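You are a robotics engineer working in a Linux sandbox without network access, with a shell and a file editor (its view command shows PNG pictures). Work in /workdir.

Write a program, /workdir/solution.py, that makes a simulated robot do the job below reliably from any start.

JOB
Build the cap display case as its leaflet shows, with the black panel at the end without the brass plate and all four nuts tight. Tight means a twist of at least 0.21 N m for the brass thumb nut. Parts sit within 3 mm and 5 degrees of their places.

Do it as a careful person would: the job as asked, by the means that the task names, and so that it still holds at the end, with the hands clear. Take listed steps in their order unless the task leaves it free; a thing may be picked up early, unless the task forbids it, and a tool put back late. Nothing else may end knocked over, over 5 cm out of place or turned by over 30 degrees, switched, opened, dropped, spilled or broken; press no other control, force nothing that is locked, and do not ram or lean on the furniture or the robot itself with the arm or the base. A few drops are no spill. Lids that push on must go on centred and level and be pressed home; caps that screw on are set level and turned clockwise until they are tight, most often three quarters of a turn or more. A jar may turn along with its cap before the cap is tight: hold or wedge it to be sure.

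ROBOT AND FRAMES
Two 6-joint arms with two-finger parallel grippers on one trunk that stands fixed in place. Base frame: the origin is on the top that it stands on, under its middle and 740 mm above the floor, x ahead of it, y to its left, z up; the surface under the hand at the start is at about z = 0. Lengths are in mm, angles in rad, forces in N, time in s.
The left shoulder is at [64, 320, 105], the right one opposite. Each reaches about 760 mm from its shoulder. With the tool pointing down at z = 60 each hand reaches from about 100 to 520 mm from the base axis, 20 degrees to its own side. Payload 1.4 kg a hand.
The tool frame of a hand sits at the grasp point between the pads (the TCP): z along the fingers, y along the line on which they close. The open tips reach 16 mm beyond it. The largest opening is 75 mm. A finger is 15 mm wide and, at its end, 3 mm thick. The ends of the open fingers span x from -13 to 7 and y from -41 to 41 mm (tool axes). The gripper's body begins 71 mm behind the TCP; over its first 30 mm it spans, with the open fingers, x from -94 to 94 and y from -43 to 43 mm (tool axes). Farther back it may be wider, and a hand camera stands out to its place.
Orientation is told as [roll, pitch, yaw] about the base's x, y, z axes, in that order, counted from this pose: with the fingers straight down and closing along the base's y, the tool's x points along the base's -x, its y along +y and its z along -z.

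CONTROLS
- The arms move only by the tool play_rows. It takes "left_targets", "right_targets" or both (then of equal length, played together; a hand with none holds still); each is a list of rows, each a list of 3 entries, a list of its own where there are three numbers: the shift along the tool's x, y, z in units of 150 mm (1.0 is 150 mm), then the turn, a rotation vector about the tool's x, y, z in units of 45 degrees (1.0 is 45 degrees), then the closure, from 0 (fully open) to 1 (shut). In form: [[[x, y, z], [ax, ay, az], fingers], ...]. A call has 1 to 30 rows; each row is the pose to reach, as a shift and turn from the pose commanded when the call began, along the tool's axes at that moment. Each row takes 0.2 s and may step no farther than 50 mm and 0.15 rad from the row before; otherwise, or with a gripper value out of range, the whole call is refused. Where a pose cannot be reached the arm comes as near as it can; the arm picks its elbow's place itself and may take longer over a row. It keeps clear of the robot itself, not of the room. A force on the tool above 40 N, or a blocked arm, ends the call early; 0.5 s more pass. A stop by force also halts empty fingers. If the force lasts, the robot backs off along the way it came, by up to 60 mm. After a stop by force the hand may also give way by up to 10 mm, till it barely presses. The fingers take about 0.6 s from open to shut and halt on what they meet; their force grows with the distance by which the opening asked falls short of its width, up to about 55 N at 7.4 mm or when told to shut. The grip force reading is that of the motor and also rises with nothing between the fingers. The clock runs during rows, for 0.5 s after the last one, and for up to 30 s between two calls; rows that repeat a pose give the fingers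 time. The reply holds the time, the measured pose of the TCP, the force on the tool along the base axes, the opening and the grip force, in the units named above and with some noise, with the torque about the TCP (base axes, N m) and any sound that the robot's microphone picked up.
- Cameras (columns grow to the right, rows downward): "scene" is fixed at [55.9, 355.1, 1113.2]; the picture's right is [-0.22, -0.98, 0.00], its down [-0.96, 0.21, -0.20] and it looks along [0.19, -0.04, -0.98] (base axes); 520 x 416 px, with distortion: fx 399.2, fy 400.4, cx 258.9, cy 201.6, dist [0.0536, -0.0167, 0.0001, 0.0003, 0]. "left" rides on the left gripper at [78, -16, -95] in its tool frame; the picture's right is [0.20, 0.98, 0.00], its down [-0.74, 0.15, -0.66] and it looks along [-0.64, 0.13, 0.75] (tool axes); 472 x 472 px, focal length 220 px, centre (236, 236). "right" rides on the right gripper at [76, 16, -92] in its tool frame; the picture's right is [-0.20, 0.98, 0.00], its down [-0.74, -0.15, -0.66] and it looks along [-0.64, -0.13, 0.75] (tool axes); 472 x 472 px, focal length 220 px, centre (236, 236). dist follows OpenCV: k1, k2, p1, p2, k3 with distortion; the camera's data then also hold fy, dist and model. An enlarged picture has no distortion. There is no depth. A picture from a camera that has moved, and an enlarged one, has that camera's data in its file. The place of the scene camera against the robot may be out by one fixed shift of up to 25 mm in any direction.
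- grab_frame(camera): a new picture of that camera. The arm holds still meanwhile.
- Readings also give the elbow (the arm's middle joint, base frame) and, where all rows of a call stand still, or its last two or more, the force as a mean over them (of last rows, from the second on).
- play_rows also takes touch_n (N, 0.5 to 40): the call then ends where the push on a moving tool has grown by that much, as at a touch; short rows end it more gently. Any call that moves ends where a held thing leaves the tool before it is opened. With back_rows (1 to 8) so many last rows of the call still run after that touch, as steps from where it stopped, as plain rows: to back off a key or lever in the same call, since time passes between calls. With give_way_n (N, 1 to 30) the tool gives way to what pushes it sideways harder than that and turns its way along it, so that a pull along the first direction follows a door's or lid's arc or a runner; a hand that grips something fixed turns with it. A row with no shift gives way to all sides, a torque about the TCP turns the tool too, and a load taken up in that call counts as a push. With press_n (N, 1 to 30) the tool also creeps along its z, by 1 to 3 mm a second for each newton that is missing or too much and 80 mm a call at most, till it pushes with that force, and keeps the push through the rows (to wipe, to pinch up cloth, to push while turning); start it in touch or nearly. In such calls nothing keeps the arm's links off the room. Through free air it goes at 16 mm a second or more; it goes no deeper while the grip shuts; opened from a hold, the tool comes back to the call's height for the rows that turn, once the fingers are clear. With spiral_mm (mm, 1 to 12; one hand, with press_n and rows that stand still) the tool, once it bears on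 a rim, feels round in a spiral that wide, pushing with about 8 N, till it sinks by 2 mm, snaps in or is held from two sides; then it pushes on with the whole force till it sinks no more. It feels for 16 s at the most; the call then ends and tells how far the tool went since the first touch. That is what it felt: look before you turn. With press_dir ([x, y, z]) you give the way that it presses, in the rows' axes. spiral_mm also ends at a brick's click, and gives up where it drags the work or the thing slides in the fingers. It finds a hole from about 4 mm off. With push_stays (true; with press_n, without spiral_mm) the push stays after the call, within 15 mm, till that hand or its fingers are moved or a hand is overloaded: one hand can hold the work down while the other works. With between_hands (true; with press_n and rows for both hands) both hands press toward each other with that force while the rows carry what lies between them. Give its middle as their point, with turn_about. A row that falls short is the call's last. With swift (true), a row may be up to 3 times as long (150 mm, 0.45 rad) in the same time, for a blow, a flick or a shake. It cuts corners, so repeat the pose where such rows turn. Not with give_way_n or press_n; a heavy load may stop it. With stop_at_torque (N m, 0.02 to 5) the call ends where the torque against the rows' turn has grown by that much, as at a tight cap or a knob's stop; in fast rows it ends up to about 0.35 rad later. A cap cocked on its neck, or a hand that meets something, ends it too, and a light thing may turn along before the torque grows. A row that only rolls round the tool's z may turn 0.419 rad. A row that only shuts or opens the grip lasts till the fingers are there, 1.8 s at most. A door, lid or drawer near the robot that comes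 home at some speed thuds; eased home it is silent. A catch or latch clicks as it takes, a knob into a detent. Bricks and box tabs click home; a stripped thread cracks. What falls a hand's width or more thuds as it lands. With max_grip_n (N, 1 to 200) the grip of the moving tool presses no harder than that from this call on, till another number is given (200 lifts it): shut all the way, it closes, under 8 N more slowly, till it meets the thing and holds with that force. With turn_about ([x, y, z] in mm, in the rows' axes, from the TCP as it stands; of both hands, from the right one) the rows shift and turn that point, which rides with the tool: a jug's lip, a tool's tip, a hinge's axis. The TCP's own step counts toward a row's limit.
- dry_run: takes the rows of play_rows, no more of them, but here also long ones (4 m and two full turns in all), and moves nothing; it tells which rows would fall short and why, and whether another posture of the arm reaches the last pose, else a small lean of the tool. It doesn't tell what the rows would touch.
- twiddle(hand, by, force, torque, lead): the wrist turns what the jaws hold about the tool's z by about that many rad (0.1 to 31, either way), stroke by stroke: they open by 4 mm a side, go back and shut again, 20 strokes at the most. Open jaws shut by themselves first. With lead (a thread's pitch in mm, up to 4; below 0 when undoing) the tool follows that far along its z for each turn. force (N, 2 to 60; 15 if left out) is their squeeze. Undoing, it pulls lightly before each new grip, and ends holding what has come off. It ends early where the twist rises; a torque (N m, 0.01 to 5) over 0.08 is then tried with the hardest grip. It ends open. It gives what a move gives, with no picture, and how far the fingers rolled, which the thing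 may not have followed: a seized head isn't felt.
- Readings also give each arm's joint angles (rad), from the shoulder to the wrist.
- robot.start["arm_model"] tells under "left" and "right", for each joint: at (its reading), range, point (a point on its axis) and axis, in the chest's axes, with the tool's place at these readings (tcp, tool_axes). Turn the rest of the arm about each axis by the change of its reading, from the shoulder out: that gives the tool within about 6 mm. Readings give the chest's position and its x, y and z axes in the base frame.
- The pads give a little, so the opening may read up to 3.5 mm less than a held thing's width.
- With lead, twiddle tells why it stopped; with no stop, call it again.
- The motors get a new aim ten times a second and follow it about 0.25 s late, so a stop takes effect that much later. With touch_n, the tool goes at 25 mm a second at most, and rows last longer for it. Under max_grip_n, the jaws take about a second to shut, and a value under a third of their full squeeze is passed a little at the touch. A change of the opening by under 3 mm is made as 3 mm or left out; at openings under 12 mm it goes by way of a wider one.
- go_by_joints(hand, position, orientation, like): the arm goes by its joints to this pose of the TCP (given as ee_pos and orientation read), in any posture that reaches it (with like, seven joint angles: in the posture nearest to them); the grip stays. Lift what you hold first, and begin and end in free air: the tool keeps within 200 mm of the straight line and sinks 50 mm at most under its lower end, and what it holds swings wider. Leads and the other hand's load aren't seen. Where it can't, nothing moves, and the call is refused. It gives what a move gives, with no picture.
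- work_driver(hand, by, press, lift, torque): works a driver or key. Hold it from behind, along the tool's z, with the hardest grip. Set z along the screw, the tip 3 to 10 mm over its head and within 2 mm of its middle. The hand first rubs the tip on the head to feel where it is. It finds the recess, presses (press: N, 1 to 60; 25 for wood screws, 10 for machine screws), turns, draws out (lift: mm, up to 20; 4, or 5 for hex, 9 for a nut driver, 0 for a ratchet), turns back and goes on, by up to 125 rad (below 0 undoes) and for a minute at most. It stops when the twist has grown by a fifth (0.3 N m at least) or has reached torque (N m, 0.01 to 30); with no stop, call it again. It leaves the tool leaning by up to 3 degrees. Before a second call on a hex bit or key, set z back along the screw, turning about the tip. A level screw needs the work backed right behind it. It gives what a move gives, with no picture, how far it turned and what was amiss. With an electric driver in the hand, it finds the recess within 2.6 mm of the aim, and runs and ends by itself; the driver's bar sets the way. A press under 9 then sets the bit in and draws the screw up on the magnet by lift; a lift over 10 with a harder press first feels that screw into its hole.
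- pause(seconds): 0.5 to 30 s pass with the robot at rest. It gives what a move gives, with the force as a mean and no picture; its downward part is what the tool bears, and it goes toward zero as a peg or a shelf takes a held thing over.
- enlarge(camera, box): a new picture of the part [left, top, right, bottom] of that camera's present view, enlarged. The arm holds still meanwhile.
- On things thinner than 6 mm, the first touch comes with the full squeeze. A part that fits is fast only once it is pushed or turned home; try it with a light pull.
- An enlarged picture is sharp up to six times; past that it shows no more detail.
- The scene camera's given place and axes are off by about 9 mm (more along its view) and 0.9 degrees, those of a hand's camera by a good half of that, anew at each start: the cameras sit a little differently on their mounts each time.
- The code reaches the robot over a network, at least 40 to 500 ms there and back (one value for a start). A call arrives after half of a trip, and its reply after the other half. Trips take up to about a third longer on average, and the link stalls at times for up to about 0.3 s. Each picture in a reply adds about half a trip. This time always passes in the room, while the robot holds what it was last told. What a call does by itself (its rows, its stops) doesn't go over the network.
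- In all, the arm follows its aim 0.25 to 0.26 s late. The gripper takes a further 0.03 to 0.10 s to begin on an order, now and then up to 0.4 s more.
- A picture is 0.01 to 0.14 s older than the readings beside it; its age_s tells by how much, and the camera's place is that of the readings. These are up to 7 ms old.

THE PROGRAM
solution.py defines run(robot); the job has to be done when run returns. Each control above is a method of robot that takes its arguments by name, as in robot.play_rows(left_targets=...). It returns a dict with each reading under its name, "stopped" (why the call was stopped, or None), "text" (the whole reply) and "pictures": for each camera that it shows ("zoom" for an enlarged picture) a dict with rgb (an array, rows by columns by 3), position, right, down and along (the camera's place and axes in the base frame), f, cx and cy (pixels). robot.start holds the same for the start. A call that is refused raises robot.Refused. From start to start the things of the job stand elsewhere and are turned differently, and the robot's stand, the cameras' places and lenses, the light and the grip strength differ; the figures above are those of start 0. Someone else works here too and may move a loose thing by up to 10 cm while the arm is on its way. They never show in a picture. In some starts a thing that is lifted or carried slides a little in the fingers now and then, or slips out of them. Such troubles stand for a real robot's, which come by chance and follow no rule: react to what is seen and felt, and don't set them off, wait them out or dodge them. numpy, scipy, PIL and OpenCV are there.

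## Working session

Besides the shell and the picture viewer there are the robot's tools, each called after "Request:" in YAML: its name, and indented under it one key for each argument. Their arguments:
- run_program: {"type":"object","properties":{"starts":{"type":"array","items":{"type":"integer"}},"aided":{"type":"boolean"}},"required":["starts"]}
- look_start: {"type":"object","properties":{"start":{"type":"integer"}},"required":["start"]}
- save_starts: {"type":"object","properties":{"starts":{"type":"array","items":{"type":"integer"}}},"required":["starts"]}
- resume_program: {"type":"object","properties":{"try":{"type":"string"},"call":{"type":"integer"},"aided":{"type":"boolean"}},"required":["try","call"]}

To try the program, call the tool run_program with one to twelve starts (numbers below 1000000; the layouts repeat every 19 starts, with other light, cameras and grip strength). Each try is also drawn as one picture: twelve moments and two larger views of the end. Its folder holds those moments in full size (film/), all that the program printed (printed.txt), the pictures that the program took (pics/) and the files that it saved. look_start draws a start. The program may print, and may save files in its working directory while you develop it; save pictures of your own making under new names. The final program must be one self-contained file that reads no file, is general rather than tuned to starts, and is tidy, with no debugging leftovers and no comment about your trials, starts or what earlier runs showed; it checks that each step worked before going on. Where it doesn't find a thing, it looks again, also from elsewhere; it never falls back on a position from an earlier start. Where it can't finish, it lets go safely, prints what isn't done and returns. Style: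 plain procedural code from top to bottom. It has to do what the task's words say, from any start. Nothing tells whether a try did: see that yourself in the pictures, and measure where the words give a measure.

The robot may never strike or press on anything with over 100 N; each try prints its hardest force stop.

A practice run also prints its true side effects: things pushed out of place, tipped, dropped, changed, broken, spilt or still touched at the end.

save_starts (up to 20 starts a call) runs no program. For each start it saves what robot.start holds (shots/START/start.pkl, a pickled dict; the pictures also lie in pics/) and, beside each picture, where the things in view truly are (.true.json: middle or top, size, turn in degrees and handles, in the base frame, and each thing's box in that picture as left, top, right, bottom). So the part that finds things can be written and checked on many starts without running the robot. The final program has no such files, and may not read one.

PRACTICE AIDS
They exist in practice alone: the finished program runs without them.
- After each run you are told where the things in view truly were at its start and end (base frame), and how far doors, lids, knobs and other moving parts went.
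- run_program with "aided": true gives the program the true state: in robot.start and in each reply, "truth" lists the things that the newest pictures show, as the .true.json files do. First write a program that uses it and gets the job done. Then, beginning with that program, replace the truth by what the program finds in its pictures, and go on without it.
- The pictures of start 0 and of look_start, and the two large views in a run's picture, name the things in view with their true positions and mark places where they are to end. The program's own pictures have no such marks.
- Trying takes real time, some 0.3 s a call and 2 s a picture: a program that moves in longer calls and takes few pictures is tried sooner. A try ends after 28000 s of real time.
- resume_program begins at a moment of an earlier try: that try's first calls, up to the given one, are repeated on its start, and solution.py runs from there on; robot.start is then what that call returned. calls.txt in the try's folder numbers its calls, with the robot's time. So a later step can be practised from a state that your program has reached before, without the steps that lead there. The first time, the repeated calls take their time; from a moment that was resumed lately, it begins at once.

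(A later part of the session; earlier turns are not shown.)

```bash
cd /workdir && cat src/p3.py src/p4.py
```

```text
# ---------------------------------------------------------------- pictures and edges

def project(picture, points):
    """Array coordinates of points that are given in the camera's frame."""
    depth = np.maximum(points[..., 2:], 1.0)
    return picture['f'] * points[..., :2] / depth + [picture['cx'] - 0.5, picture['cy'] - 0.5]


def hand_shadow(arm, picture):
    """Marks the pixels of the whole picture that the hand itself covers."""
    mask = np.zeros(picture['rgb'].shape[:2], np.uint8)
    for part in hand_parts(arm['hand'], arm['width'])[:2]:
        spots = project(picture, apply(inv(arm['lens'] @ nudge(arm['fault'][12:])), part))
        cv2.fillConvexPoly(mask, cv2.convexHull(spots.astype(np.int32)), 1)
    mask[340:, 40:-40] = 1
    return cv2.dilate(mask, np.ones((9, 9) if arm['fault'].any() else (27, 27))) > 0


def new_shot(arm, pictures):
    take_reading(arm, camera_pose(pictures[0]) @ inv(arm['lens']))
    return dict(pictures=pictures, q=arm['q'], eye=lens_at(arm, arm['q']), hidden=hand_shadow(arm, pictures[0]))


def shoot(arm, close_ups=()):
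    """Takes a picture, and an enlarged one round each set of points in close_ups."""
    robot, hand = arm['robot'], arm['hand']
    whole = robot.grab_frame(camera=hand)['pictures'][hand]
    shot = new_shot(arm, [whole])
    size = whole['rgb'].shape[0]
    for points in close_ups:
        seen = apply(inv(shot['eye']), points)
        spots = np.clip(project(whole, seen), 0, size)
        half = int(np.clip(np.ptp(spots, axis=0).max() / 2 + 12, size / 10, size / 3))
        u, v = np.clip((spots.min(0) + spots.max(0)) / 2, half, size - half).astype(int).tolist()
        if in_sight(shot, seen).any():
            box = [u - half, v - half, u + half, v + half]
            shot['pictures'].append(robot.enlarge(camera=hand, box=box)['pictures']['zoom'])
    return shot


def in_sight(shot, seen, picture=None):
    """Which points, given in the camera's frame, lie in the picture and are not behind the hand."""
    picture, last = picture or shot['pictures'][0], np.array(shot['hidden'].shape[::-1]) - 1
    spots = project(picture, seen)
    u, v = np.moveaxis(np.clip(project(shot['pictures'][0], seen), 0, last).astype(int), -1, 0)
    return (seen[..., 2] > 20) & ((spots > 3) & (spots < last - 3)).all(-1) & ~shot['hidden'][v, u]


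def chain(points, closed=True):
    points = np.array(points, float)
    return list(zip(points, np.roll(points, -1, 0)))[:None if closed else -1]


def rectangle(half_x, half_y, z, middle=(0, 0)):
    return chain([(middle[0] + x * half_x, middle[1] + y * half_y, z) for x, y in ((1, 1), (-1, 1), (-1, -1), (1, -1))])


def dots(lines, gap):
    """Points along the lines, with the lines' directions."""
    points, ways = [np.zeros((0, 3))], [np.zeros((0, 3))]
    for start, end in lines:
        count = int(np.clip(norm(end - start) / gap, 2, 40))
        points.append(start + np.linspace(0.5, count - 0.5, count)[:, None] / count * (end - start))
        ways.append(np.tile(end - start, (count, 1)))
    return np.vstack(points), np.vstack(ways)


def shape(lines=(), gap=3.0, turned=(), solids=()):
    """A thing's edges: straight lines; bodies turned about z, as (x, y, outline of radius and height,
    whether its creases show); and boxes (lowest and highest corner) that hide what is behind them."""
    return dict(straight=dots(lines, gap), turned=list(turned), solids=np.array(solids, float).reshape(-1, 2, 3))


def turned_edges(x, y, outline, creases, eye):
    """The rims and the silhouette of a turned body, seen from eye."""
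    outline, eye = np.array(outline, float), eye - [x, y, 0]
    far, bearing = norm(eye[:2]), np.arctan2(eye[1], eye[0])
    radius, z = outline[:-1].T
    rise, spread = np.diff(outline[:, 1]), np.diff(outline[:, 0])
    limit = np.clip((radius + spread * (eye[2] - z) / np.maximum(rise, 1e-6)) / far, -1, 1)
    facing = np.arccos(limit)
    lines, points, ways = [], [], []
    for k in np.flatnonzero((abs(limit) < 1) & (rise > 2)):
        for angle in (bearing - facing[k], bearing + facing[k]):
            lines.append([np.array([x + r * np.cos(angle), y + r * np.sin(angle), h]) for r, h in outline[k:k + 2]])
    for k in range(1, len(facing)):
        r, h = outline[k]
        angles = np.linspace(-np.pi, np.pi, int(np.clip(4 * r, 16, 120)), endpoint=False) + 0.01
        below, above = abs(angles) < facing[k - 1], abs(angles) < facing[k]
        angles = bearing + angles[(below | above) if creases else (below ^ above)]
        points.append(np.c_[x + r * np.cos(angles), y + r * np.sin(angles), np.full(len(angles), h)])
        ways.append(np.c_[-np.sin(angles), np.cos(angles), 0 * angles])
    sides = dots(lines, 3.0)
    return np.vstack(points + [sides[0]]), np.vstack(ways + [sides[1]])


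def visible_edges(model, eye):
    parts = [model['straight']] + [turned_edges(*body, eye) for body in model['turned']]
    points, ways = (np.vstack(part) for part in zip(*parts))
    rays = (eye - points)[:, None, None]
    cuts = (model['solids'] + [[0.3], [-0.3]] - points[:, None, None]) / np.where(abs(rays) < 1e-9, 1e-9, rays)
    enter, leave = cuts.min(2).max(2), cuts.max(2).min(2)
    free = ~((enter < leave) & (leave > 0) & (enter < 1)).any(1)
    return points[free], ways[free]


def find_edges(picture, seen, ways, reach):
    """Looks across each expected edge, reach pixels far.  Gives the planes through the camera in which
    the edges were found, scaled to pixels, and how clearly each was found (0 to 1)."""
    spots = project(picture, seen)
    along = ways[:, :2] - seen[:, :2] / seen[:, 2:] * ways[:, 2:]
    along /= norm(along)[:, None] + 1e-9
    across = np.c_[-along[:, 1], along[:, 0]]
    steps = np.arange(-np.ceil(reach.max()) - 2, np.ceil(reach.max()) + 2.1, 0.5)
    image, profile = picture['rgb'].astype(np.float32), 0
    for k in (-1.5, -0.5, 0.5, 1.5):
        grid = (spots[:, None] + steps[:, None] * across[:, None] + k * along[:, None]).astype(np.float32)
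        profile = profile + cv2.remap(image, grid, None, cv2.INTER_LINEAR, borderMode=cv2.BORDER_REPLICATE)
    profile /= profile.mean((1, 2), keepdims=True) / 2 + 2 * image.mean() + 20
    slope = ndimage.gaussian_filter1d(profile, 1.4, axis=1, order=1, mode='nearest')
    contrast = norm(slope @ np.array([[2 / 3, 6, 0], [2 / 3, -6, 4], [2 / 3, 0, -4]], np.float32))
    inner = contrast[:, 1:-1]
    peaks = (inner >= contrast[:, :-2]) & (inner > contrast[:, 2:]) & (abs(steps[1:-1]) < reach[:, None] + 0.5)
    score = peaks * np.minimum(inner, 0.15) * np.exp(-0.7 * (steps[1:-1] / reach[:, None]) ** 2)
    best, each = score.argmax(1) + 1, np.arange(len(seen))
    before, top, after = (contrast[each, best + k] for k in (-1, 0, 1))
    offset = steps[best] + np.clip(0.25 * (before - after) / np.minimum(before - 2 * top + after, -1e-9), -0.25, 0.25)
    found = seen[:, :2] / seen[:, 2:] * picture['f'] + offset[:, None] * across
    planes = np.c_[across * picture['f'], -(across * found).sum(1)]
    return planes, np.clip((top - 0.02) / 0.04, 0, 1) * (score.max(1) > 0)


def match_edges(shots, model, T, reach):
    """For each edge point of the model at T: the point, its plane in the world, mm per pixel, clearness."""
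    rows = [np.zeros((0, 9))]
    for shot in shots:
        to_camera = inv(shot['eye']) @ T
        points, ways = visible_edges(model, inv(to_camera)[:3, 3])
        seen = apply(to_camera, points)
        for picture in shot['pictures']:
            grain = np.maximum(seen[:, 2], 1) / picture['f']
            use = in_sight(shot, seen, picture) & (reach / grain < 45)
            if use.any():
                planes, clear = find_edges(picture, seen[use], ways[use] @ to_camera[:3, :3].T,
                                           np.maximum(reach / grain[use], 2.0))
                normals = planes @ shot['eye'][:3, :3].T / picture['f']
                rows.append(np.c_[points[use], normals, normals @ shot['eye'][:3, 3], grain[use], clear])
    return np.vstack(rows)


def fit(shots, model, guess, doubt, reaches, start=None):
    """Fits a thing's pose to its edges.  doubt is how far the guess may be out (turns and shifts in the
    thing's frame).  Gives the pose, the share of edge points that agree and the information matrix."""
    T, prior = guess if start is None else start, np.diag(1 / np.square(doubt))
    for reach in reaches:
        rows = match_edges(shots, model, T, reach)
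        points, normals, (level, grain, clear) = rows[:, :3], rows[:, 3:6], rows[:, 6:].T
        noise = np.hypot(0.45 * grain, 0.2 if len(shots) == 1 else 0.45)
        for width in (reach / 2, reach / 4, reach / 6, reach / 6):
            miss = (apply(T, points) * normals).sum(1) - level
            local = normals @ T[:3, :3]
            slopes = np.c_[np.cross(points, local), local]
            scale = np.maximum(noise, width)
            weight = 0.15 * clear / (scale ** 2 + miss ** 2)
            information = slopes.T @ (slopes * weight[:, None])
            pull = slopes.T @ (weight * miss) + prior @ six_of(inv(guess) @ T)
            T = T @ nudge(-np.linalg.solve(information + prior, pull))
    agree = (clear * (abs(miss) < 1.6 * noise)).sum() / (len(miss) + 10)
    return T, agree, information


def top_view(shots, tint, places):
    """A colour measure at a grid of places, averaged over the shots, and where it is known."""
    total, weights = 0, 1e-12
    for shot in shots:
        picture, seen = shot['pictures'][0], apply(inv(shot['eye']), places)
        image = np.log(cv2.GaussianBlur(picture['rgb'].astype(np.float32), (0, 0), 0.7) + 4) @ np.float32(tint)
        weight = in_sight(shot, seen) * np.maximum(shot['eye'][2, 3] - places[..., 2], 0) / norm(seen) ** 2
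        total = total + weight * cv2.remap(image, project(picture, seen).astype(np.float32), None, cv2.INTER_LINEAR)
        weights = weights + weight
    return total / weights, weights > 1e-9


def likely_places(shots, kind, area, count, yaw=0.0):
    """The level poses in the area (x from, x to, y from, y to) where the kind's pattern shows best."""
    step, half = kind['step'], int(kind['size'] / kind['step'])
    xs, ys = (np.arange(low - half * step, high + half * step + step, step) for low, high in (area[:2], area[2:]))
    view, known = top_view(shots, kind['tint'], np.dstack(np.broadcast_arrays(xs[:, None], ys, kind['height'])))
    if not known.any():
        return []
    view = np.float32(np.clip(view - np.median(view[known]), *kind['span']) * known)
    u, v = np.mgrid[-half:half + 1, -half:half + 1] * step
    scores = []
    for turn in yaw + kind['turns']:
        kernels = kind['pattern'](u * np.cos(turn) + v * np.sin(turn), v * np.cos(turn) - u * np.sin(turn))
        scores.append(np.min([cv2.matchTemplate(view, np.float32(k), cv2.TM_CCORR) for k in kernels], 0))
    best, turns, found = np.max(scores, 0), np.argmax(scores, 0), []
    i, j = np.indices(best.shape)
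    while len(found) < count and best.max() > kind['least']:
        a, b = np.unravel_index(best.argmax(), best.shape)
        found.append(flat(xs[a + half], ys[b + half], yaw + kind['turns'][turns[a, b]], kind['rests']))
        best[np.hypot(i - a, j - b) * step < kind['apart']] = -9
    return found


# ---------------------------------------------------------------- the kit

PLINTH_TOP, ROD_TOP, POCKET_DEPTH, PEG = 24.0, 158.0, 8.0, (28.5, 0.0)
POST_HEIGHT, PANEL_HEIGHT, LID_THICK, NUT_HEIGHT = 128.0, 119.0, 3.2, 14.0
RODS = [(146.0, -98.0), (146.0, 98.0), (-146.0, -98.0), (-146.0, 98.0)]


def plinth_shape():
    lines = rectangle(164, 116, PLINTH_TOP) + rectangle(164, 116, 2.5)
    for rod in RODS:
        lines += rectangle(11.5, 11.5, PLINTH_TOP, rod)
    rods = [(*rod, [(2.6, 30), (2.6, 144), (2.9, 146), (2.9, 155)], False) for rod in RODS]
    return shape(lines, 4.0, rods, [[(-164, -116, -5), (164, 116, PLINTH_TOP)]])


def post_shape():
    """The frame of a post, as of a panel, is at the middle of its top."""
    side = np.array([(11, -11, 0), (11, -2.3, 0), (6, -2.3, 0), (6, 2.3, 0), (11, 2.3, 0)])
    top = np.vstack([side @ rz(k * np.pi / 2).T for k in range(4)])
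    outer, drop = top[abs(top).max(1) > 10], np.array([0, 0, POST_HEIGHT])
    lines = chain(top) + [(p, p - drop) for p in outer]
    lines += [(a - drop, b - drop) for a, b in chain(outer) if norm(a - b) > 6]
    return shape(lines, 2.0, [(0, 0, [(4.5, 0), (3.5, 0), (0, 0)], True)], [[(-11, -11, -POST_HEIGHT), (11, 11, 0)]])


def panel_shape(length):
    lines = rectangle(length / 2, 1.55, 0) + rectangle(length / 2, 1.55, -PANEL_HEIGHT)
    lines += [(p, p - [0, 0, PANEL_HEIGHT]) for p in corners((-length / 2, length / 2), (-1.55, 1.55), (0,))]
    return shape(lines, 3.0, solids=[[(-length / 2, -1.55, -PANEL_HEIGHT), (length / 2, 1.55, 0)]])


def block_shape():
    dome = [(0, 0), (66.2, 0)] + [(66.2 * np.cos(a), 8 + 56.4 * np.sin(a)) for a in np.linspace(0, 1.35, 14)]
    return shape(turned=[(0, 0, dome, False), (0, 0, [(10.1, 66), (10.1, 81.6), (0, 81.6)], True)])


def lid_shape():
    lines = rectangle(161.8, 114, LID_THICK) + rectangle(161.8, 114, 0.2) + rectangle(152.3, 104.5, LID_THICK)
    knob = (0, 0, [(0, 19), (13.3, 19), (13.3, 27.5), (0, 27.5)], False)
    return shape(lines, 4.0, [knob], [[(-161.8, -114, -3), (161.8, 114, LID_THICK)]])


def nut_shape():
    return shape(turned=[(0, 0, [(0, 0.3), (13.6, 0.3), (13.6, NUT_HEIGHT), (3, NUT_HEIGHT), (0, NUT_HEIGHT)], True)])


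def even(zone):
    return zone / max(zone.sum(), 1)


def ring(x, y, inner, outer):
    return even((np.hypot(x, y) >= inner) & (np.hypot(x, y) < outer))


def band(x, y, half_x, half_y, inner, outer):
    beyond = np.maximum(abs(x) - half_x, abs(y) - half_y)
    return even((beyond >= inner) & (beyond < outer))


def plinth_pattern(x, y):
    return [band(x, y, 164, 116, -25, 0) - band(x, y, 164, 116, 0, 25)]


def lid_pattern(x, y):
    return [band(x, y, 162, 114, -9, 0) - (band(x, y, 162, 114, 2, 10) + band(x, y, 162, 114, -20, -11)) / 2]


def nut_pattern(x, y):
    return [ring(x, y, 0, 13) - ring(x, y, 17, 26)]


def block_pattern(x, y):
    return [ring(x, y, 0, 60) - 0.4 * ring(x, y, 70, 95)]


def post_pattern(x, y):
    top = even((np.maximum(abs(x), abs(y)) < 10.5) & (np.minimum(abs(x), abs(y)) > 3.3))
    return [top - 0.6 * ring(x, y, 0, 3.2) - 0.4 * band(x, y, 0, 0, 12, 17)]


def panel_pattern(length):
    def pattern(x, y):
        line, beside = abs(y) < 1.6, (abs(y) > 3.5) & (abs(y) < 8)

        def stripe(start, end):
            part = (x > start) & (x < end)
            return even(line & part) - even(beside & part)
        end = length / 2
        return [stripe(0, end) / 2 + stripe(end - 25, end) / 2 - stripe(end, end + 20) * 0.7,
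                stripe(-end, 0) / 2 + stripe(-end, 25 - end) / 2 - stripe(-end - 20, -end) * 0.7]
    return pattern


def grasps(spots, tilts, headings):
    """Poses of the tool in a thing's frame, with the middle of the pads at each of the spots."""
    return [pointing(spot, tilt * DEG, heading * DEG) @ shift(*-PADS) for spot in spots for tilt in tilts for heading in headings]


def panel_kind(name, length, tint):
    half = length / 2
    return dict(name=name, shape=panel_shape(length), box=corners((-half, 0, half), (-2, 2), (-PANEL_HEIGHT, 0)),
                tops=corners(np.linspace(-half, half, 24), (0,), (0,)), pattern=panel_pattern(length), tint=tint,
                span=(-1, 1.5), height=127.0, rests=127.0, size=half + 22, step=1.5, turns=np.arange(-20, 20.1, 1) * DEG,
                least=0.05, apart=25, sure=0.42, lean=0.05, width=3.1, opening=24, fold=2,
                grasps=grasps([(x, 0, -16) for x in (-40, -20, 0, 20, 40)], range(24, 57, 4), (0, 180)))


PLINTH = dict(name='plinth', shape=plinth_shape(), box=corners((-164, 0, 164), (-116, 116), (PLINTH_TOP, 90)),
              tops=np.array([(*rod, ROD_TOP) for rod in RODS]), pattern=plinth_pattern, tint=(1, -1.55, 0.55),
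              span=(-0.15, 0.2), height=15.0, rests=0.0, size=230, step=4, turns=np.arange(-36, 37, 2) * DEG,
              least=0.03, apart=50, sure=0.5, lean=0.002)
LID = dict(name='lid', shape=lid_shape(), box=corners((-162, 0, 162), (-114, 114), (0, 20)),
           tops=corners((-9, 9), (-9, 9), (27.5,)), pattern=lid_pattern, tint=(-0.6, -0.4, 0),
           span=(-0.3, 1), height=3.0, rests=0.0, size=215, step=3, turns=np.arange(-40, 41, 1.5) * DEG,
           least=0.1, apart=30, sure=0.55, lean=0.002, width=26.6, opening=50, fold=2,
           grasps=grasps([(0, 0, 21)], range(0, 41, 5), range(0, 360, 15)))
NUT = dict(name='nut', shape=nut_shape(), box=corners((-14, 14), (-14, 14), (0, NUT_HEIGHT)),
           tops=corners((-9, 9), (-9, 9), (NUT_HEIGHT,)), pattern=nut_pattern, tint=(0, 1, -1),
           span=(-0.1, 0.8), height=9.0, rests=0.0, size=28, step=2, turns=np.zeros(1),
           least=0.15, apart=24, sure=0.5, lean=0.002, width=27.2, opening=42, fold=24,
           grasps=grasps([(0, 0, 11)], range(0, 41, 5), range(0, 360, 15)))
BLOCK = dict(name='cap block', shape=block_shape(), box=corners((-66, 66), (-66, 66), (0, 82)),
             tops=np.vstack([corners((-7, 7), (-7, 7), (82,)), corners((-35, 35), (-35, 35), (46,))]),
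             pattern=block_pattern, tint=(1, -0.2, -0.8),
             span=(-0.3, 0.8), height=28.0, rests=0.0, size=98, step=4, turns=np.zeros(1),
             least=0.02, apart=40, sure=0.35, lean=0.002, width=20.2, opening=44, fold=24,
             grasps=grasps([(0, 0, 75)], range(10, 46, 5), range(0, 360, 15)))
POST = dict(name='post', shape=post_shape(), box=corners((-11, 11), (-11, 11), (-POST_HEIGHT, 0)),
            tops=corners((-11, 0, 11), (-11, 0, 11), (0,)), pattern=post_pattern, tint=(0, 0, 1),
            span=(-1.5, 1), height=140.0, rests=140.0, size=25, step=1.25, turns=np.arange(-45, 45, 7.5) * DEG,
            least=0.15, apart=25, sure=0.48, lean=0.01, width=22.0, opening=42, fold=4,
            grasps=grasps([(0, 0, -20)], range(24, 57, 3), range(0, 360, 90)))
SHORT = panel_kind('short panel', 182.0, (-2, 2, 0.7))
BLACK = panel_kind('black panel', 182.0, (-2, 0, 0.7))
LONG = panel_kind('long panel', 278.0, (-2, 2, 0.7))
```

```bash
cd /workdir && cat src/p5.py src/p6.py src/p7.py
```

```text
# ---------------------------------------------------------------- calibrating

def plinth_outline(shot, guess):
    """A picture that shows nothing but the plinth's red-brown, and the edges that bound it."""
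    picture, eye = shot['pictures'][0], inv(guess)[:3, 3]
    redness = np.log(cv2.GaussianBlur(picture['rgb'].astype(np.float32), (0, 0), 1.6) + 4) @ np.float32(PLINTH['tint'])
    level = np.percentile(redness[~shot['hidden']], 93)
    grey = 20 + 2500 * np.clip(redness - level + 0.11, 0, 0.04)
    lines = [(a, b) if np.cross(b - a, eye - a)[2] > 0 else (a * [1, 1, 0.1], b * [1, 1, 0.1])
             for a, b in rectangle(164, 116, PLINTH_TOP)]
    return [dict(picture, rgb=np.dstack([grey] * 3))], shape(lines, 5.0)


def sighting(shot, guess, reach):
    """The plinth's pose in the camera's frame from one shot: its inverse, the matrix that weighs a miss
    against it, and the share of edge points that agree."""
    pictures, model = plinth_outline(shot, guess) if reach > 8 else (shot['pictures'], PLINTH['shape'])
    view = dict(shot, eye=np.eye(4), pictures=pictures)
    T, agree, information = fit([view], model, guess, [0.1] * 3 + [30] * 3, (reach, reach * 0.6))
    lever = np.block([[np.eye(3), np.zeros((3, 3))], [np.cross(np.eye(3), inv(T)[:3, 3]), np.eye(3)]])
    wobble = lever @ np.diag([1e-6] * 3 + [0.16] * 3) @ lever.T * (reach / 2) ** 2
    return inv(T), np.linalg.inv(np.linalg.cholesky(np.linalg.inv(information + 1e-6 * np.eye(6)) + wobble)), agree


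def calibrate(arm, shots, case):
    """Finds the errors of the arm's stand, joints and camera mount from pictures of the plinth.
    Gives the plinth's pose as this arm sees it, or None where the pictures don't agree with each other."""
    values = np.zeros(21)
    doubt = np.r_[0.02, 0.02, 1e-5, 1e-3, 1e-3, 8, 1e-5, [0.04] * 5, [0.01] * 3, 5, 5, 9, 100, 100, 0.2]

    def plinth_seen(x, shot):
        return inv(lens_at(arm, shot['q'], x[:18])) @ case @ flat(*x[18:])

    def misses(x):
        return np.concatenate([root @ six_of(back @ plinth_seen(x, shot)) for shot, (back, root, _) in zip(shots, sightings)])

    for reach in (45, 30, 20, 14, 9, 7, 5, 3.5, 2, 2):
        sightings = [sighting(shot, plinth_seen(values, shot), reach) for shot in shots]
        miss = misses(values)
        slopes = np.array([misses(values + 1e-3 * change) - miss for change in np.diag(doubt)]).T / 1e-3
        weight, step = np.ones(len(miss)), None
        for _ in range(8):
            step = -np.linalg.solve(slopes.T * weight @ slopes + np.eye(21), slopes.T @ (weight * miss) + values / doubt)
            weight = 1 / (1 + ((miss + slopes @ step) / 2) ** 2)
        values = values + step * doubt
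    DEV['cal'] = (np.median([s[2] for s in sightings]), np.median(abs(misses(values))))
    if np.median([agree for _, _, agree in sightings]) < 0.66 or np.median(abs(misses(values))) > 1.0:
        return None
    arm['fault'] = values[:18]
    return case @ flat(*values[18:])


# ---------------------------------------------------------------- finding things

PARKED = {'left': 1.2, 'right': -0.55}


def lookouts(arm):
    """Postures high over the table from which the hand's camera can look."""
    postures, points, side = [], hand_points(arm), SIDE[arm['hand']]
    while len(postures) < 2500:
        reach, bearing, z, tilt, heading, roll = arm['dice'].uniform([130, -1.3, 190, 0.1, -1.0, -1.7], [420, 1.9, 340, 0.87, 1.0, 1.7])
        place = shoulder(arm['hand']) * [1, 1, 0] + rz(side * bearing) @ [reach, 0, z]
        T = pointing(place, tilt, side * bearing + heading, roll)
        hand = apply(T, points)
        inside = hand[:, 2].min() > ABOVE_ALL + 12 and hand[:, 0].max() < 470 and hand[:, 1].min() > -480
        if inside and norm(hand[:, :2]).min() > 110 and leeway(arm, T) > 0.11:
            postures.append(joints_for(arm, T))
    return np.array(postures), np.array([inv(lens_at(arm, q)) for q in postures])


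def viewpoints(arm, points, count):
    """Postures that differ much from each other and together show the points, in a short order."""
    postures, eyes = arm['lookouts']
    seen = np.einsum('nij,pj->npi', eyes[:, :3, :3], points) + eyes[:, None, :3, 3]
    u, v = np.moveaxis(seen[..., :2] / np.maximum(seen[..., 2:], 1), -1, 0)
    worth = ((abs(u) < 0.97) & (v > -0.97) & (v < -0.08)) / (norm(seen) + 100)
    novelty, luck, chosen = np.ones(len(postures)), arm['dice'].uniform(0.85, 1, len(postures)), []
    for _ in range(count):
        k = (worth.sum(1) * novelty * luck).argmax()
        worth = worth * np.where(worth[k] > 0, 0.6, 1)
        novelty = np.minimum(novelty, norm((postures - postures[k]) * [1.5, 2, 2, 2, 1, 0.6]) / 2)
        chosen.append(postures[k])
    order = [arm['aim']]
    while chosen:
        order.append(chosen.pop(norm(np.array(chosen) - order[-1]).argmin()))
    return order[1:]


def look_round(arm, points, count, close_ups=()):
    rise(arm)
    shots = []
    for q in viewpoints(arm, points, count):
        travel(arm, q, rest=2)
        shots.append(shoot(arm, close_ups))
    return shots


def portions(kind, T):
    """The parts of a thing that get an enlarged picture each."""
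    box = apply(T, kind['box'])
    return [box[:8], box[4:]] if len(box) > 8 else [box]


def park(arm, bearing=None):
    """Puts the hand out of the way, high up and to its own side."""
    bearing = PARKED[arm['hand']] if bearing is None else bearing
    rise(arm)
    travel(arm, joints_for(arm, pointing(shoulder(arm['hand']) + rz(bearing) @ [230, 0, 165], 0.55, bearing)))


def overview(job, kind, area):
    """Enlarged pictures from the scene camera that together show the area."""
    robot, shots, reach = job['left']['robot'], [], kind['size']
    whole = robot.start['pictures']['scene']
    xs, ys = (np.linspace(low - reach, high + reach, int((high - low + 2 * reach) / (220 * kind['step'])) + 2)
              for low, high in (area[:2], area[2:]))
    for x, y in itertools.product(zip(xs, xs[1:]), zip(ys, ys[1:])):
        spots = project(whole, apply(inv(job['scene camera']), corners(x, y, (kind['height'],))))
        box = np.clip([spots.min(0) - 3, spots.max(0) + 3], 0, whole['rgb'].shape[1::-1]).astype(int)
        if (box[1] - box[0]).min() > 20:
            picture = robot.enlarge(camera='scene', box=box.ravel().tolist())['pictures']['zoom']
            shots.append(dict(pictures=[picture], eye=job['scene camera'], hidden=np.zeros(picture['rgb'].shape[:2], bool)))
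    return shots


def candidates(job, arm, kind, area, count, yaw=0.0):
    """Places where a thing of this kind may be: first from above, then by the hand's camera from ever more sides."""
    park(job['right'])
    park(job['left'], -0.7 if area[2] + area[3] > 700 else None)
    shots = overview(job, kind, area)
    keep('over_' + kind['name'].split()[0], shots)
    if arm is job['right']:
        park(job['left'])
    yield from likely_places(shots, kind, area, count, yaw) if shots else []
    spots = corners(np.linspace(*area[:2], 8), np.linspace(*area[2:], 8), (kind['height'],))
    for views in (8, 14):
        log('HAND SEARCH', kind['name'], views)
        yield from likely_places(look_round(arm, spots, views), kind, area, count, yaw)


def locate(arm, kind, guess, views=3):
    """Looks closely at a thing that should be near guess.  Gives the thing, or None."""
    shots = look_round(arm, apply(guess, np.vstack([kind['box'], kind['tops']])), views, portions(kind, guess))
    reaches = (12, 8, 5, 3, 2, 1.5) if kind['step'] > 2 else (6, 4, 3, 2, 1.5)
    T, agree, _ = fit(shots, kind['shape'], guess, [kind['lean']] * 2 + [0.1, 8, 8, 0.5], reaches)
    check('locate', kind, T, agree, shots, guess)
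    return dict(kind=kind, pose=T, shots=shots) if agree > kind['sure'] else None


def search(job, arm, kind, area, count=1, yaw=0.0, allowed=lambda T: True):
    """Finds so many things of a kind in the area."""
    found = []
    for guess in candidates(job, arm, kind, area, count + 4, yaw):
        if allowed(guess) and all(norm((guess - other['pose'])[:2, 3]) > kind['apart'] for other in found):
            thing = locate(arm, kind, guess)
            if thing and allowed(thing['pose']):
                found.append(thing)
            if len(found) == count:
                return found
    raise Trouble(f"the {kind['name']} is not to be seen")


def near(T, distance):
    return T[0, 3] - distance, T[0, 3] + distance, T[1, 3] - distance, T[1, 3] + distance


def brightness(shots, points):
    """The median of the green light at the points, relative to each picture as a whole."""
    values = []
    for shot in shots:
        seen, level = apply(inv(shot['eye']), points), np.median(shot['pictures'][0]['rgb'][..., 1])
        for picture in shot['pictures'][1:]:
            u, v = np.round(project(picture, seen[in_sight(shot, seen, picture)])).astype(int).T
            values += list(picture['rgb'][v, u, 1] / level)
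    return np.median(values) if values else np.nan


# ---------------------------------------------------------------- choosing a grasp

def room(arm, T, tops):
    """How far the hand's camera and carriage stay from things that stand as high as tops."""
    side = SIDE[arm['hand']]
    balls = np.vstack([[(85, -17.5 * side, -103), (55, -8 * side, -120)], corners((-75, -10), (-32, 0, 32), (-75,))])
    gaps = apply(T, balls)[:, None] - tops
    gaps[..., 2] = np.maximum(gaps[..., 2], 0)
    return norm(gaps).min() - 20


def ease(arm, T, tops, drop):
    """How easily the hand stays at T and rises straight from there; negative where it can't."""
    return min(min(leeway(arm, up(part * drop) @ T) for part in (0, 0.5, 1)), (room(arm, T, tops) - 4) / 80, 0.3)


def pivoted(T, angle):
    """The tool turned about the line on which its pads close, toward upright."""
    return T @ shift(*PADS) @ pose(ry(angle)) @ shift(*-PADS)


def ease_of_putting(arm, kind, T, tops, drop):
    """The ease of coming down to T, and the angle by which the hand has to pivot on a post meanwhile."""
    best = ease(arm, T, tops, drop), 0.0
    if kind is POST and best[0] < 0.05:
        for angle in (16 * DEG, 24 * DEG, 32 * DEG):
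            both = min(ease(arm, up(drop / 2) @ T, tops, drop / 2), ease(arm, pivoted(T, angle), tops, drop / 2))
            best = max(best, (both - 0.01, angle))
    return best


def choose_grasp(arm, kind, place, seat, tops, lift, drop):
    """The best way to take a thing from place and put it at seat: its ease, the grasp, and the seat turned
    by the thing's symmetry.  The hand rises straight by lift at the one and comes down by drop at the other."""
    best = -9, None, None
    for grasp in kind['grasps']:
        price = 0.06 * np.arccos(-grasp[2, 2]) + norm(apply(grasp, PADS)[:2]) / 2000
        taking = ease(arm, place @ grasp, tops, lift) - price
        for k in range(kind['fold'] if taking > best[0] else 0):
            turned = seat @ flat(0, 0, 2 * np.pi * k / kind['fold'])
            putting = ease_of_putting(arm, kind, turned @ grasp, tops, drop)[0] - price
            worth = min(taking, putting) + 0.02 * (max(taking, putting) - 0.3)
            if worth > best[0]:
                best = worth, grasp, turned
    return best
```

```bash
cd /workdir && cat src/p8.py src/p9.py lab.py
```

```text
# ---------------------------------------------------------------- taking and putting

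def tops_but(job, thing):
    return np.vstack([apply(other['pose'], other['kind']['tops']) for other in job['things'] if other is not thing])


def close_in(arm, goal):
    """Comes down the last stretch with open fingers."""
    glide(arm, up(14) @ goal, 10, rest=1)
    trim(arm)
    settle(arm, goal, 1.2)


def grip_thing(arm, thing, grasp):
    """Takes hold of a thing, after a last look that it is still there."""
    kind = thing['kind']
    set_grip(arm, kind['opening'])
    go_to(arm, up(45) @ thing['pose'] @ grasp)
    shot = shoot(arm, portions(kind, thing['pose']))
    T, agree, _ = fit([shot], kind['shape'], thing['pose'], [kind['lean'] / 4] * 2 + [0.01, 1, 1, 0.2], (4, 3, 2, 1.5))
    check('hover', kind, T, agree, [shot], thing['pose'])
    if agree < kind['sure'] - 0.15:
        raise Trouble(f"the {kind['name']} is no longer in its place")
    thing['pose'] = T
    close_in(arm, T @ grasp)
    set_grip(arm, 0)
    log('gripped', arm['width'], six_of(inv(T @ grasp) @ tool_now(arm)) * [57, 57, 57, 1, 1, 1])
    check_hold(arm, kind)


def check_hold(arm, kind):
    if not kind['width'] - 4.5 < arm['width'] < kind['width'] + 2 or arm['width'] < 0.8:
        log('WIDTH', arm['width'])
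        raise Trouble(f"the {kind['name']} is not in the fingers")


def let_go(arm, opening):
    relax(arm)
    set_grip(arm, opening)
    arm['load'] = np.zeros((0, 3))
    glide(arm, up(30) @ tool_aim(arm), 8)


def haul(arm, goal):
    """Pulls what the fingers hold along the table, leading the joints more and more till it follows."""
    for _ in range(30):
        left = (goal - tool_now(arm))[:2, 3]
        log('haul', left, tool_now(arm)[2, 3] - goal[2, 3], arm['bias'] * 1000, arm['force'], arm['torque'])
        DEV.setdefault('stiff', []).append((arm['q'], inverse(arm['hand'], arm['sent']) - arm['q'], arm['force'], arm['torque']))
        if norm(left) < 2.5:
            return
        trim(arm, 1)
        arm['aim'] = arm['q']
        if norm(arm['force']) > 28 or not glide(arm, shift(*-left * max(1 - 18 / norm(left), 0), 0) @ goal, 8, rest=1):
            break
    raise Trouble('it does not slide')


def look_at_load(job, arm, thing, held, spots):
    """The pose of the held thing in the tool's frame, as a picture shows it against the case."""
    kind, case = thing['kind'], job['case']['pose']
    guess = tool_now(arm) @ held
    shot = shoot(arm, [spots] + portions(kind, guess))
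    seen, agree, _ = fit([shot], PLINTH['shape'], case, [0.002] * 3 + [0.7] * 3, (3, 2, 1.5))
    check('case', PLINTH, seen, agree, [shot], case)
    T, agree, _ = fit([shot], kind['shape'], tool_now(arm) @ held, [0.02] * 3 + [1.5] * 3, (5, 3, 2, 1.5))
    check('held', kind, T, agree, [shot], tool_now(arm) @ held)
    return inv(tool_now(arm)) @ case @ inv(seen) @ T


def height_over(arm, seated, tips):
    """How high these points of the tool are over their places when the tool is at seated."""
    return (apply(tool_now(arm), tips) - apply(seated, tips))[:, 2]


def stir(arm, seated, tips, radius):
    """Presses the held thing down lightly and moves it round in a circle."""
    level = up(height_over(arm, seated, tips).mean()) @ seated
    path = [joints_for(arm, shift(*rz(turn) @ [radius * min(turn, 1, 4 * np.pi - turn), 0, 0]) @ level) for turn in np.linspace(0, 4 * np.pi, 22)]
    play(arm, path, give(arm, arm['aim'], tips.mean(0), [0, 0, -3]))


def lower(arm, seated, tips, low):
    """Lowers the held thing till it is at most low over its seat, stirring it where it stalls."""
    stalls = 0
    while True:
        height = height_over(arm, seated, tips).max()
        log('lower %.1f' % height, (apply(tool_now(arm), tips) - apply(seated, tips)).round(1).tolist(), arm['force'], arm['width'])
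        if height < low:
            return
        glide(arm, up(max(height - 24, low - 7)) @ seated, 5, rest=1)
        if height_over(arm, seated, tips).max() > max(height - 3, low):
            stalls += 1
            if stalls > 6:
                raise Trouble('it does not go in')
            log('STIR', stalls, height_over(arm, seated, tips))
            stir(arm, seated, tips, 0.5 + 0.6 * stalls)


def carry(job, arm, thing, seat, lift, entry, tips):
    """Takes a thing and puts it at seat.  Its points tips have to be threaded from entry over the seat on."""
    kind, tops = thing['kind'], tops_but(job, thing)
    worth, grasp, seat = choose_grasp(arm, kind, thing['pose'], seat, tops, lift, entry + 8)
    log('grasp', kind['name'], '%.2f tilt %.0f' % (worth, np.arccos(-grasp[2, 2]) / DEG))
    grip_thing(arm, thing, grasp)
    held = inv(grasp)
    arm['load'] = apply(held, kind['box'])
    glide(arm, up(30) @ tool_aim(arm), 6, rest=1)
    log('lifted', (tool_now(arm) - tool_aim(arm))[:3, 3], arm['force'], arm['width'])
    trim(arm)
    go_to(arm, up(entry + 12) @ seat @ grasp)
    trim(arm)
    settle(arm, up(entry + 8) @ seat @ grasp, 2)
    check_hold(arm, kind)
    if entry:
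        held = look_at_load(job, arm, thing, held, apply(up(entry) @ seat, tips[:1]) + corners((-20, 20), (-20, 20), (-15, 20)))
    seated, tips = seat @ inv(held), apply(held, tips)
    if entry:
        settle(arm, up(entry + 3) @ seated, 0.5, tips)
        lower(arm, seated, tips, entry - 5)
    angle = ease_of_putting(arm, kind, seated, tops, entry + 8)[1]
    if angle:
        lower(arm, seated, tips, entry / 2 + 4)
        set_grip(arm, 0, 10)
        glide(arm, pivoted(tool_aim(arm), angle), 8, rest=2)
        set_grip(arm, 0)
        tips = apply(inv(pivoted(seated, angle)) @ seated, tips)
        seated = pivoted(seated, angle)
    lower(arm, seated, tips, 1.5)
    let_go(arm, kind['opening'])
    thing['pose'] = seat


# ---------------------------------------------------------------- the job

MIDDLE, RIGHT_SIDE = (220, 430, 60, 400), (60, 660, -440, 140)
WORK_PLACE, LID_PLACE = flat(301, 99, 13 * DEG), flat(352, -156, 8 * DEG)


def of_kind(job, kind):
    return [thing for thing in job['things'] if thing['kind'] is kind and not thing.get('built')]


def learn_errors(job, arm):
    """Finds the plinth and learns the arm's errors from pictures of it."""
    for guess in candidates(job, arm, PLINTH, MIDDLE, 1):
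        points = apply(guess, corners((-150, 0, 150), (-100, 0, 100), (PLINTH_TOP,)))
        shots = look_round(arm, points, 20, portions(PLINTH, guess))
        case = calibrate(arm, shots, guess)
        log('cal', arm['hand'], np.array(DEV['cal']), guess[:2, 3], yaw_of(guess) / DEG, None if case is None else np.r_[case[:2, 3], yaw_of(case) / DEG], arm['fault'][:6])
        keep('cal_' + arm['hand'], shots)
        if case is not None:
            arm['lookouts'] = lookouts(arm)
            return case
    raise Trouble('the plinth is not to be seen clearly')


def get_ready(job):
    for arm in job['left'], job['right']:
        play(arm, [arm['q'] - [0, 0.5 * part, 0, 0, 0, 0] for part in eased(8)])
        restart_command(arm)
        arm['lookouts'] = lookouts(arm)
    case = job['case']['pose'] = learn_errors(job, job['left'])
    DEV['frame'] = case.copy()
    park(job['left'])
    shots = overview(job, PLINTH, near(case, 40))
    for guess in likely_places(shots, PLINTH, near(case, 70), 1):
        seen, agree, _ = fit(shots, PLINTH['shape'], guess, [0.015, 0.015, 0.05, 10, 10, 25], (14, 10, 7, 5, 3, 2))
        check('scene', PLINTH, seen, agree, shots, case)
        job['scene camera'] = case @ inv(seen) @ job['scene camera']
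    right = job['right']
    right['fault'][:6] = six_of(case @ inv(learn_errors(job, right)) @ nudge(right['fault'][:6]))
    right['lookouts'] = lookouts(right)


def find_parts(job):
    arm = job['left']
    job['things'] += search(job, arm, POST, (20, 450, 400, 780), 4)
    job['things'] += search(job, arm, BLOCK, (280, 680, 420, 800))
    panels = search(job, arm, LONG, (180, 500, 300, 680), 2)
    rack = panels[0]['pose']

    def in_rack(T):
        apart = all(abs((inv(panel['pose']) @ T)[1, 3]) > 20 for panel in panels)
        return apart and abs((inv(rack) @ T)[0, 3]) < 20 and abs(wrap(yaw_of(T) - yaw_of(rack), np.pi)) < 0.07
    for kind in SHORT, BLACK:
        panels += search(job, arm, kind, near(rack, 140), 1, yaw_of(rack), in_rack)
    log('bright', np.array([brightness(p['shots'], apply(p['pose'], p['kind']['tops'])) for p in panels]))
    job['things'] += panels
    arm = job['right']
    lid = search(job, arm, LID, (200, 460, -220, 160))
    job['things'] += lid + search(job, arm, NUT, RIGHT_SIDE, 4, allowed=lambda T: norm((T - lid[0]['pose'])[:2, 3]) > 60)
    for thing in job['things']:
        thing.pop('shots', None)


def gather_nuts(job):
    arm, lid = job['right'], of_kind(job, LID)[0]
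    for nut, (x, y) in zip(of_kind(job, NUT), corners((-60, 60), (-48, 48), (0,))[:, :2]):
        carry(job, arm, nut, lid['pose'] @ shift(x, y, LID_THICK), 40, 0, np.zeros((1, 3)))


def slide_lid(job):
    arm, lid = job['right'], of_kind(job, LID)[0]
    worth, grasp, seat = choose_grasp(arm, LID, lid['pose'], LID_PLACE, tops_but(job, lid), 40, 40)
    seat = LID_PLACE
    grip_thing(arm, lid, grasp)
    haul(arm, pose(lid['pose'][:3, :3], seat[:3, 3]) @ grasp)
    glide(arm, seat @ grasp, 8, rest=1)
    let_go(arm, LID['opening'])
    moved = locate(arm, LID, seat)['pose'] @ inv(lid['pose'])
    for thing in [lid] + of_kind(job, NUT):
        thing['pose'] = moved @ thing['pose']
    park(arm)


def drag_plinth(job, handle, move):
    """Drags the plinth by its peg or a rod; handle is the point of it for the pads."""
    arm, case = job['left'], job['case']['pose']
    start, way = apply(case, handle), np.arctan2(move[1], move[0])
    grips = [pointing(start, tilt * DEG, way + side) @ shift(*-PADS) for tilt in (0, 10, 20) for side in (np.pi / 2, -np.pi / 2)]
    tops = tops_but(job, job['case'])
    grip = max(grips, key=lambda T: min(ease(arm, T, tops, 50), ease(arm, shift(*move, 0) @ T, tops, 50), 0.15) - T[2, 2])
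    log('drag', handle, move, 'tilt', np.arccos(-grip[2, 2]) / DEG, ease(arm, grip, tops, 50))
    set_grip(arm, 36)
    go_to(arm, up(40) @ grip)
    close_in(arm, grip)
    set_grip(arm, 0)
    log('gripped', arm['width'])
    haul(arm, shift(*move, 0) @ grip)
    arm_at = apply(tool_now(arm), PADS)
    let_go(arm, 36)
    lever = (start - case[:3, 3])[:2]
    turn = (lever[0] * move[1] - lever[1] * move[0]) / (135 ** 2 + lever @ lever)
    guess = flat(*arm_at[:2], yaw_of(case) + turn) @ shift(-handle[0], -handle[1], 0)
    found = locate(arm, PLINTH, guess) or search(job, arm, PLINTH, near(guess, 60))[0]
    job['case']['pose'] = found['pose']


def move_plinth(job):
    pivot = np.array([80.0, 54.0, 0.0])
    for _ in range(7):
        case = job['case']['pose']
        off, turn = (apply(WORK_PLACE, pivot) - apply(case, pivot))[:2], wrap(yaw_of(WORK_PLACE) - yaw_of(case))
        log('plinth', six_of(inv(WORK_PLACE) @ case) * [57, 57, 57, 1, 1, 1], off, turn / DEG)
        if norm(apply(case, PLINTH['tops'])[:, :2] - apply(WORK_PLACE, PLINTH['tops'])[:, :2]).max() < 9:
            return
        if norm(off) > 6 + 60 * abs(turn):
            drag_plinth(job, (*PEG, 35), off)
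        else:
            rod = (*RODS[2], 118)
            swing = apply(case @ shift(*pivot) @ flat(0, 0, turn) @ shift(*-pivot), rod) - apply(case, rod)
            drag_plinth(job, rod, swing[:2] + off)
    raise Trouble('the plinth does not come to a place where the arm reaches all of it')


def build_in(job, kind, seat, lift, entry, tips):
    arm, seat = job['left'], job['case']['pose'] @ seat
    thing = max(of_kind(job, kind), key=lambda thing: choose_grasp(arm, kind, thing['pose'], seat, tops_but(job, thing), lift, entry + 8)[0])
    carry(job, arm, thing, seat, lift, entry, np.array(tips, float))
    thing['built'] = True
    locate(arm, kind, thing['pose'])


def put_block(job):
    build_in(job, BLOCK, flat(*PEG, 0, PLINTH_TOP), 40, 19, [(0, 0, 0)])


def put_post(job, rod):
    build_in(job, POST, flat(*rod, 0, 144), 70, 142, [(0, 0, -POST_HEIGHT)])


STEPS = [('getting ready', get_ready), ('finding the parts', find_parts), ('nuts to lid', gather_nuts), ('lid', slide_lid), ('plinth', move_plinth), ('block', put_block)]
STEPS += [('post', lambda job, k=k: put_post(job, RODS[k])) for k in (0, 3, 1, 2)]


def run(robot):
    robot = Proxy(robot)
    job = dict(left=new_arm(robot, 'left'), right=new_arm(robot, 'right'), case=dict(kind=PLINTH, pose=None)) if not RESUME else {}
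    if not RESUME:
        job['things'], job['scene camera'] = [job['case']], camera_pose(robot.start['pictures']['scene'])
    first = restore(job, robot)
    for k, (name, step) in list(enumerate(STEPS))[first:]:
        try:
            log('STEP', k, name)
            step(job)
            checkpoint(job, k + 1)
        except Trouble as trouble:
            log('TROUBLE', trouble)
            print(f'Not done: {name}, as {trouble}.')
            break
    finish()
import sys,pickle,glob,time
sys.path.insert(0,'/workdir')
import numpy as np,cv2
from PIL import Image
np.set_printoptions(precision=2,suppress=True,linewidth=200)
def load_src(*names):
    g={}
    for n in names: exec(compile(open(f'/workdir/src/{n}.py').read(),f'/workdir/src/{n}.py','exec'),g)
    return g
def load(run):
    L=pickle.load(open(f'/workdir/runs/{run}/log.pkl','rb'))
    for l in L:
        for p in l['pics']: p['rgb']=cv2.imdecode(p['rgb'],1)
    return L
def bright(rgb,g=0.7): return np.ascontiguousarray((255*(rgb/255)**g).astype('uint8'))
def grid(ims,cols,out='/workdir/tmp/a.png',flip=True,scale=1):
    ims=[i if i.ndim==3 else np.dstack([i]*3) for i in ims]
    h=max(i.shape[0] for i in ims);w=max(i.shape[1] for i in ims)
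    M=Image.new('RGB',(w*cols,h*((len(ims)+cols-1)//cols)))
    for k,i in enumerate(ims): M.paste(Image.fromarray(np.ascontiguousarray(i[::-1,::-1] if flip else i)),(k%cols*w,k//cols*h))
    if scale!=1: M=M.resize((int(M.width*scale),int(M.height*scale)),Image.LANCZOS)
    M.save(out)
RUNS=['010_start0','010_start8']+['011_start%d'%i for i in(1,3,4,9,11,17)]
def arms_shots(G,L,faults=None):
    arms={}
    for l in L:
        h=l['hand']
        arm=arms.setdefault(h,dict(hand=h,lens=l['lens'],fault=np.zeros(18) if faults is None else faults[h],load=np.zeros((0,3))))
        arm['width']=l['width'];arm['q']=l['q'].copy();arm['q'][0]=l['motor']-.0023*l['way'][0]
        l['shot']=G['new_shot'](arm,l['pics'])
    return arms
def truths(L):
    t={}
    for l in L:
        for x in l['truth']:
            if all(np.hypot(*np.subtract(x['centre'],y['centre'])[:2])>3 for y in t.get(x['name'],[])): t.setdefault(x['name'],[]).append(x)
    return t
def overlay(G,shot,k,items,g=.7):
    p=shot['pictures'][k];im=bright(p['rgb'],g)
    for model,T in items:
        C=G['inv'](shot['eye'])@T;P,_=G['visible_edges'](model,G['inv'](C)[:3,3]);c=G['apply'](C,P)
        for u,v in np.round(G['project'](p,c[G['in_sight'](shot,c,p)])).astype(int): im[v,u]=(0,255,0)
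    return im
def truth_map(G,t,case):
    p=t['case plinth'][0];M=case@G['inv'](G['flat'](p['centre'][0],p['centre'][1],np.radians(p['yaw']+90)))
    return lambda x,z=0.:M@G['flat'](x['centre'][0],x['centre'][1],np.radians(x['yaw']),z)

def unpack(f):
    d=pickle.load(open(f,'rb'))
    for s in d['shots']:
        for p in s['pictures']: p['rgb']=cv2.imdecode(p['rgb'],1)
        h,w=s['pictures'][0]['rgb'].shape[:2]
        s['hidden']=np.unpackbits(s['hidden'])[:h*w].reshape(h,w)>0
    return d
ALL=('p1','dev','p2','p3','p4','p5','p6','p7')
```

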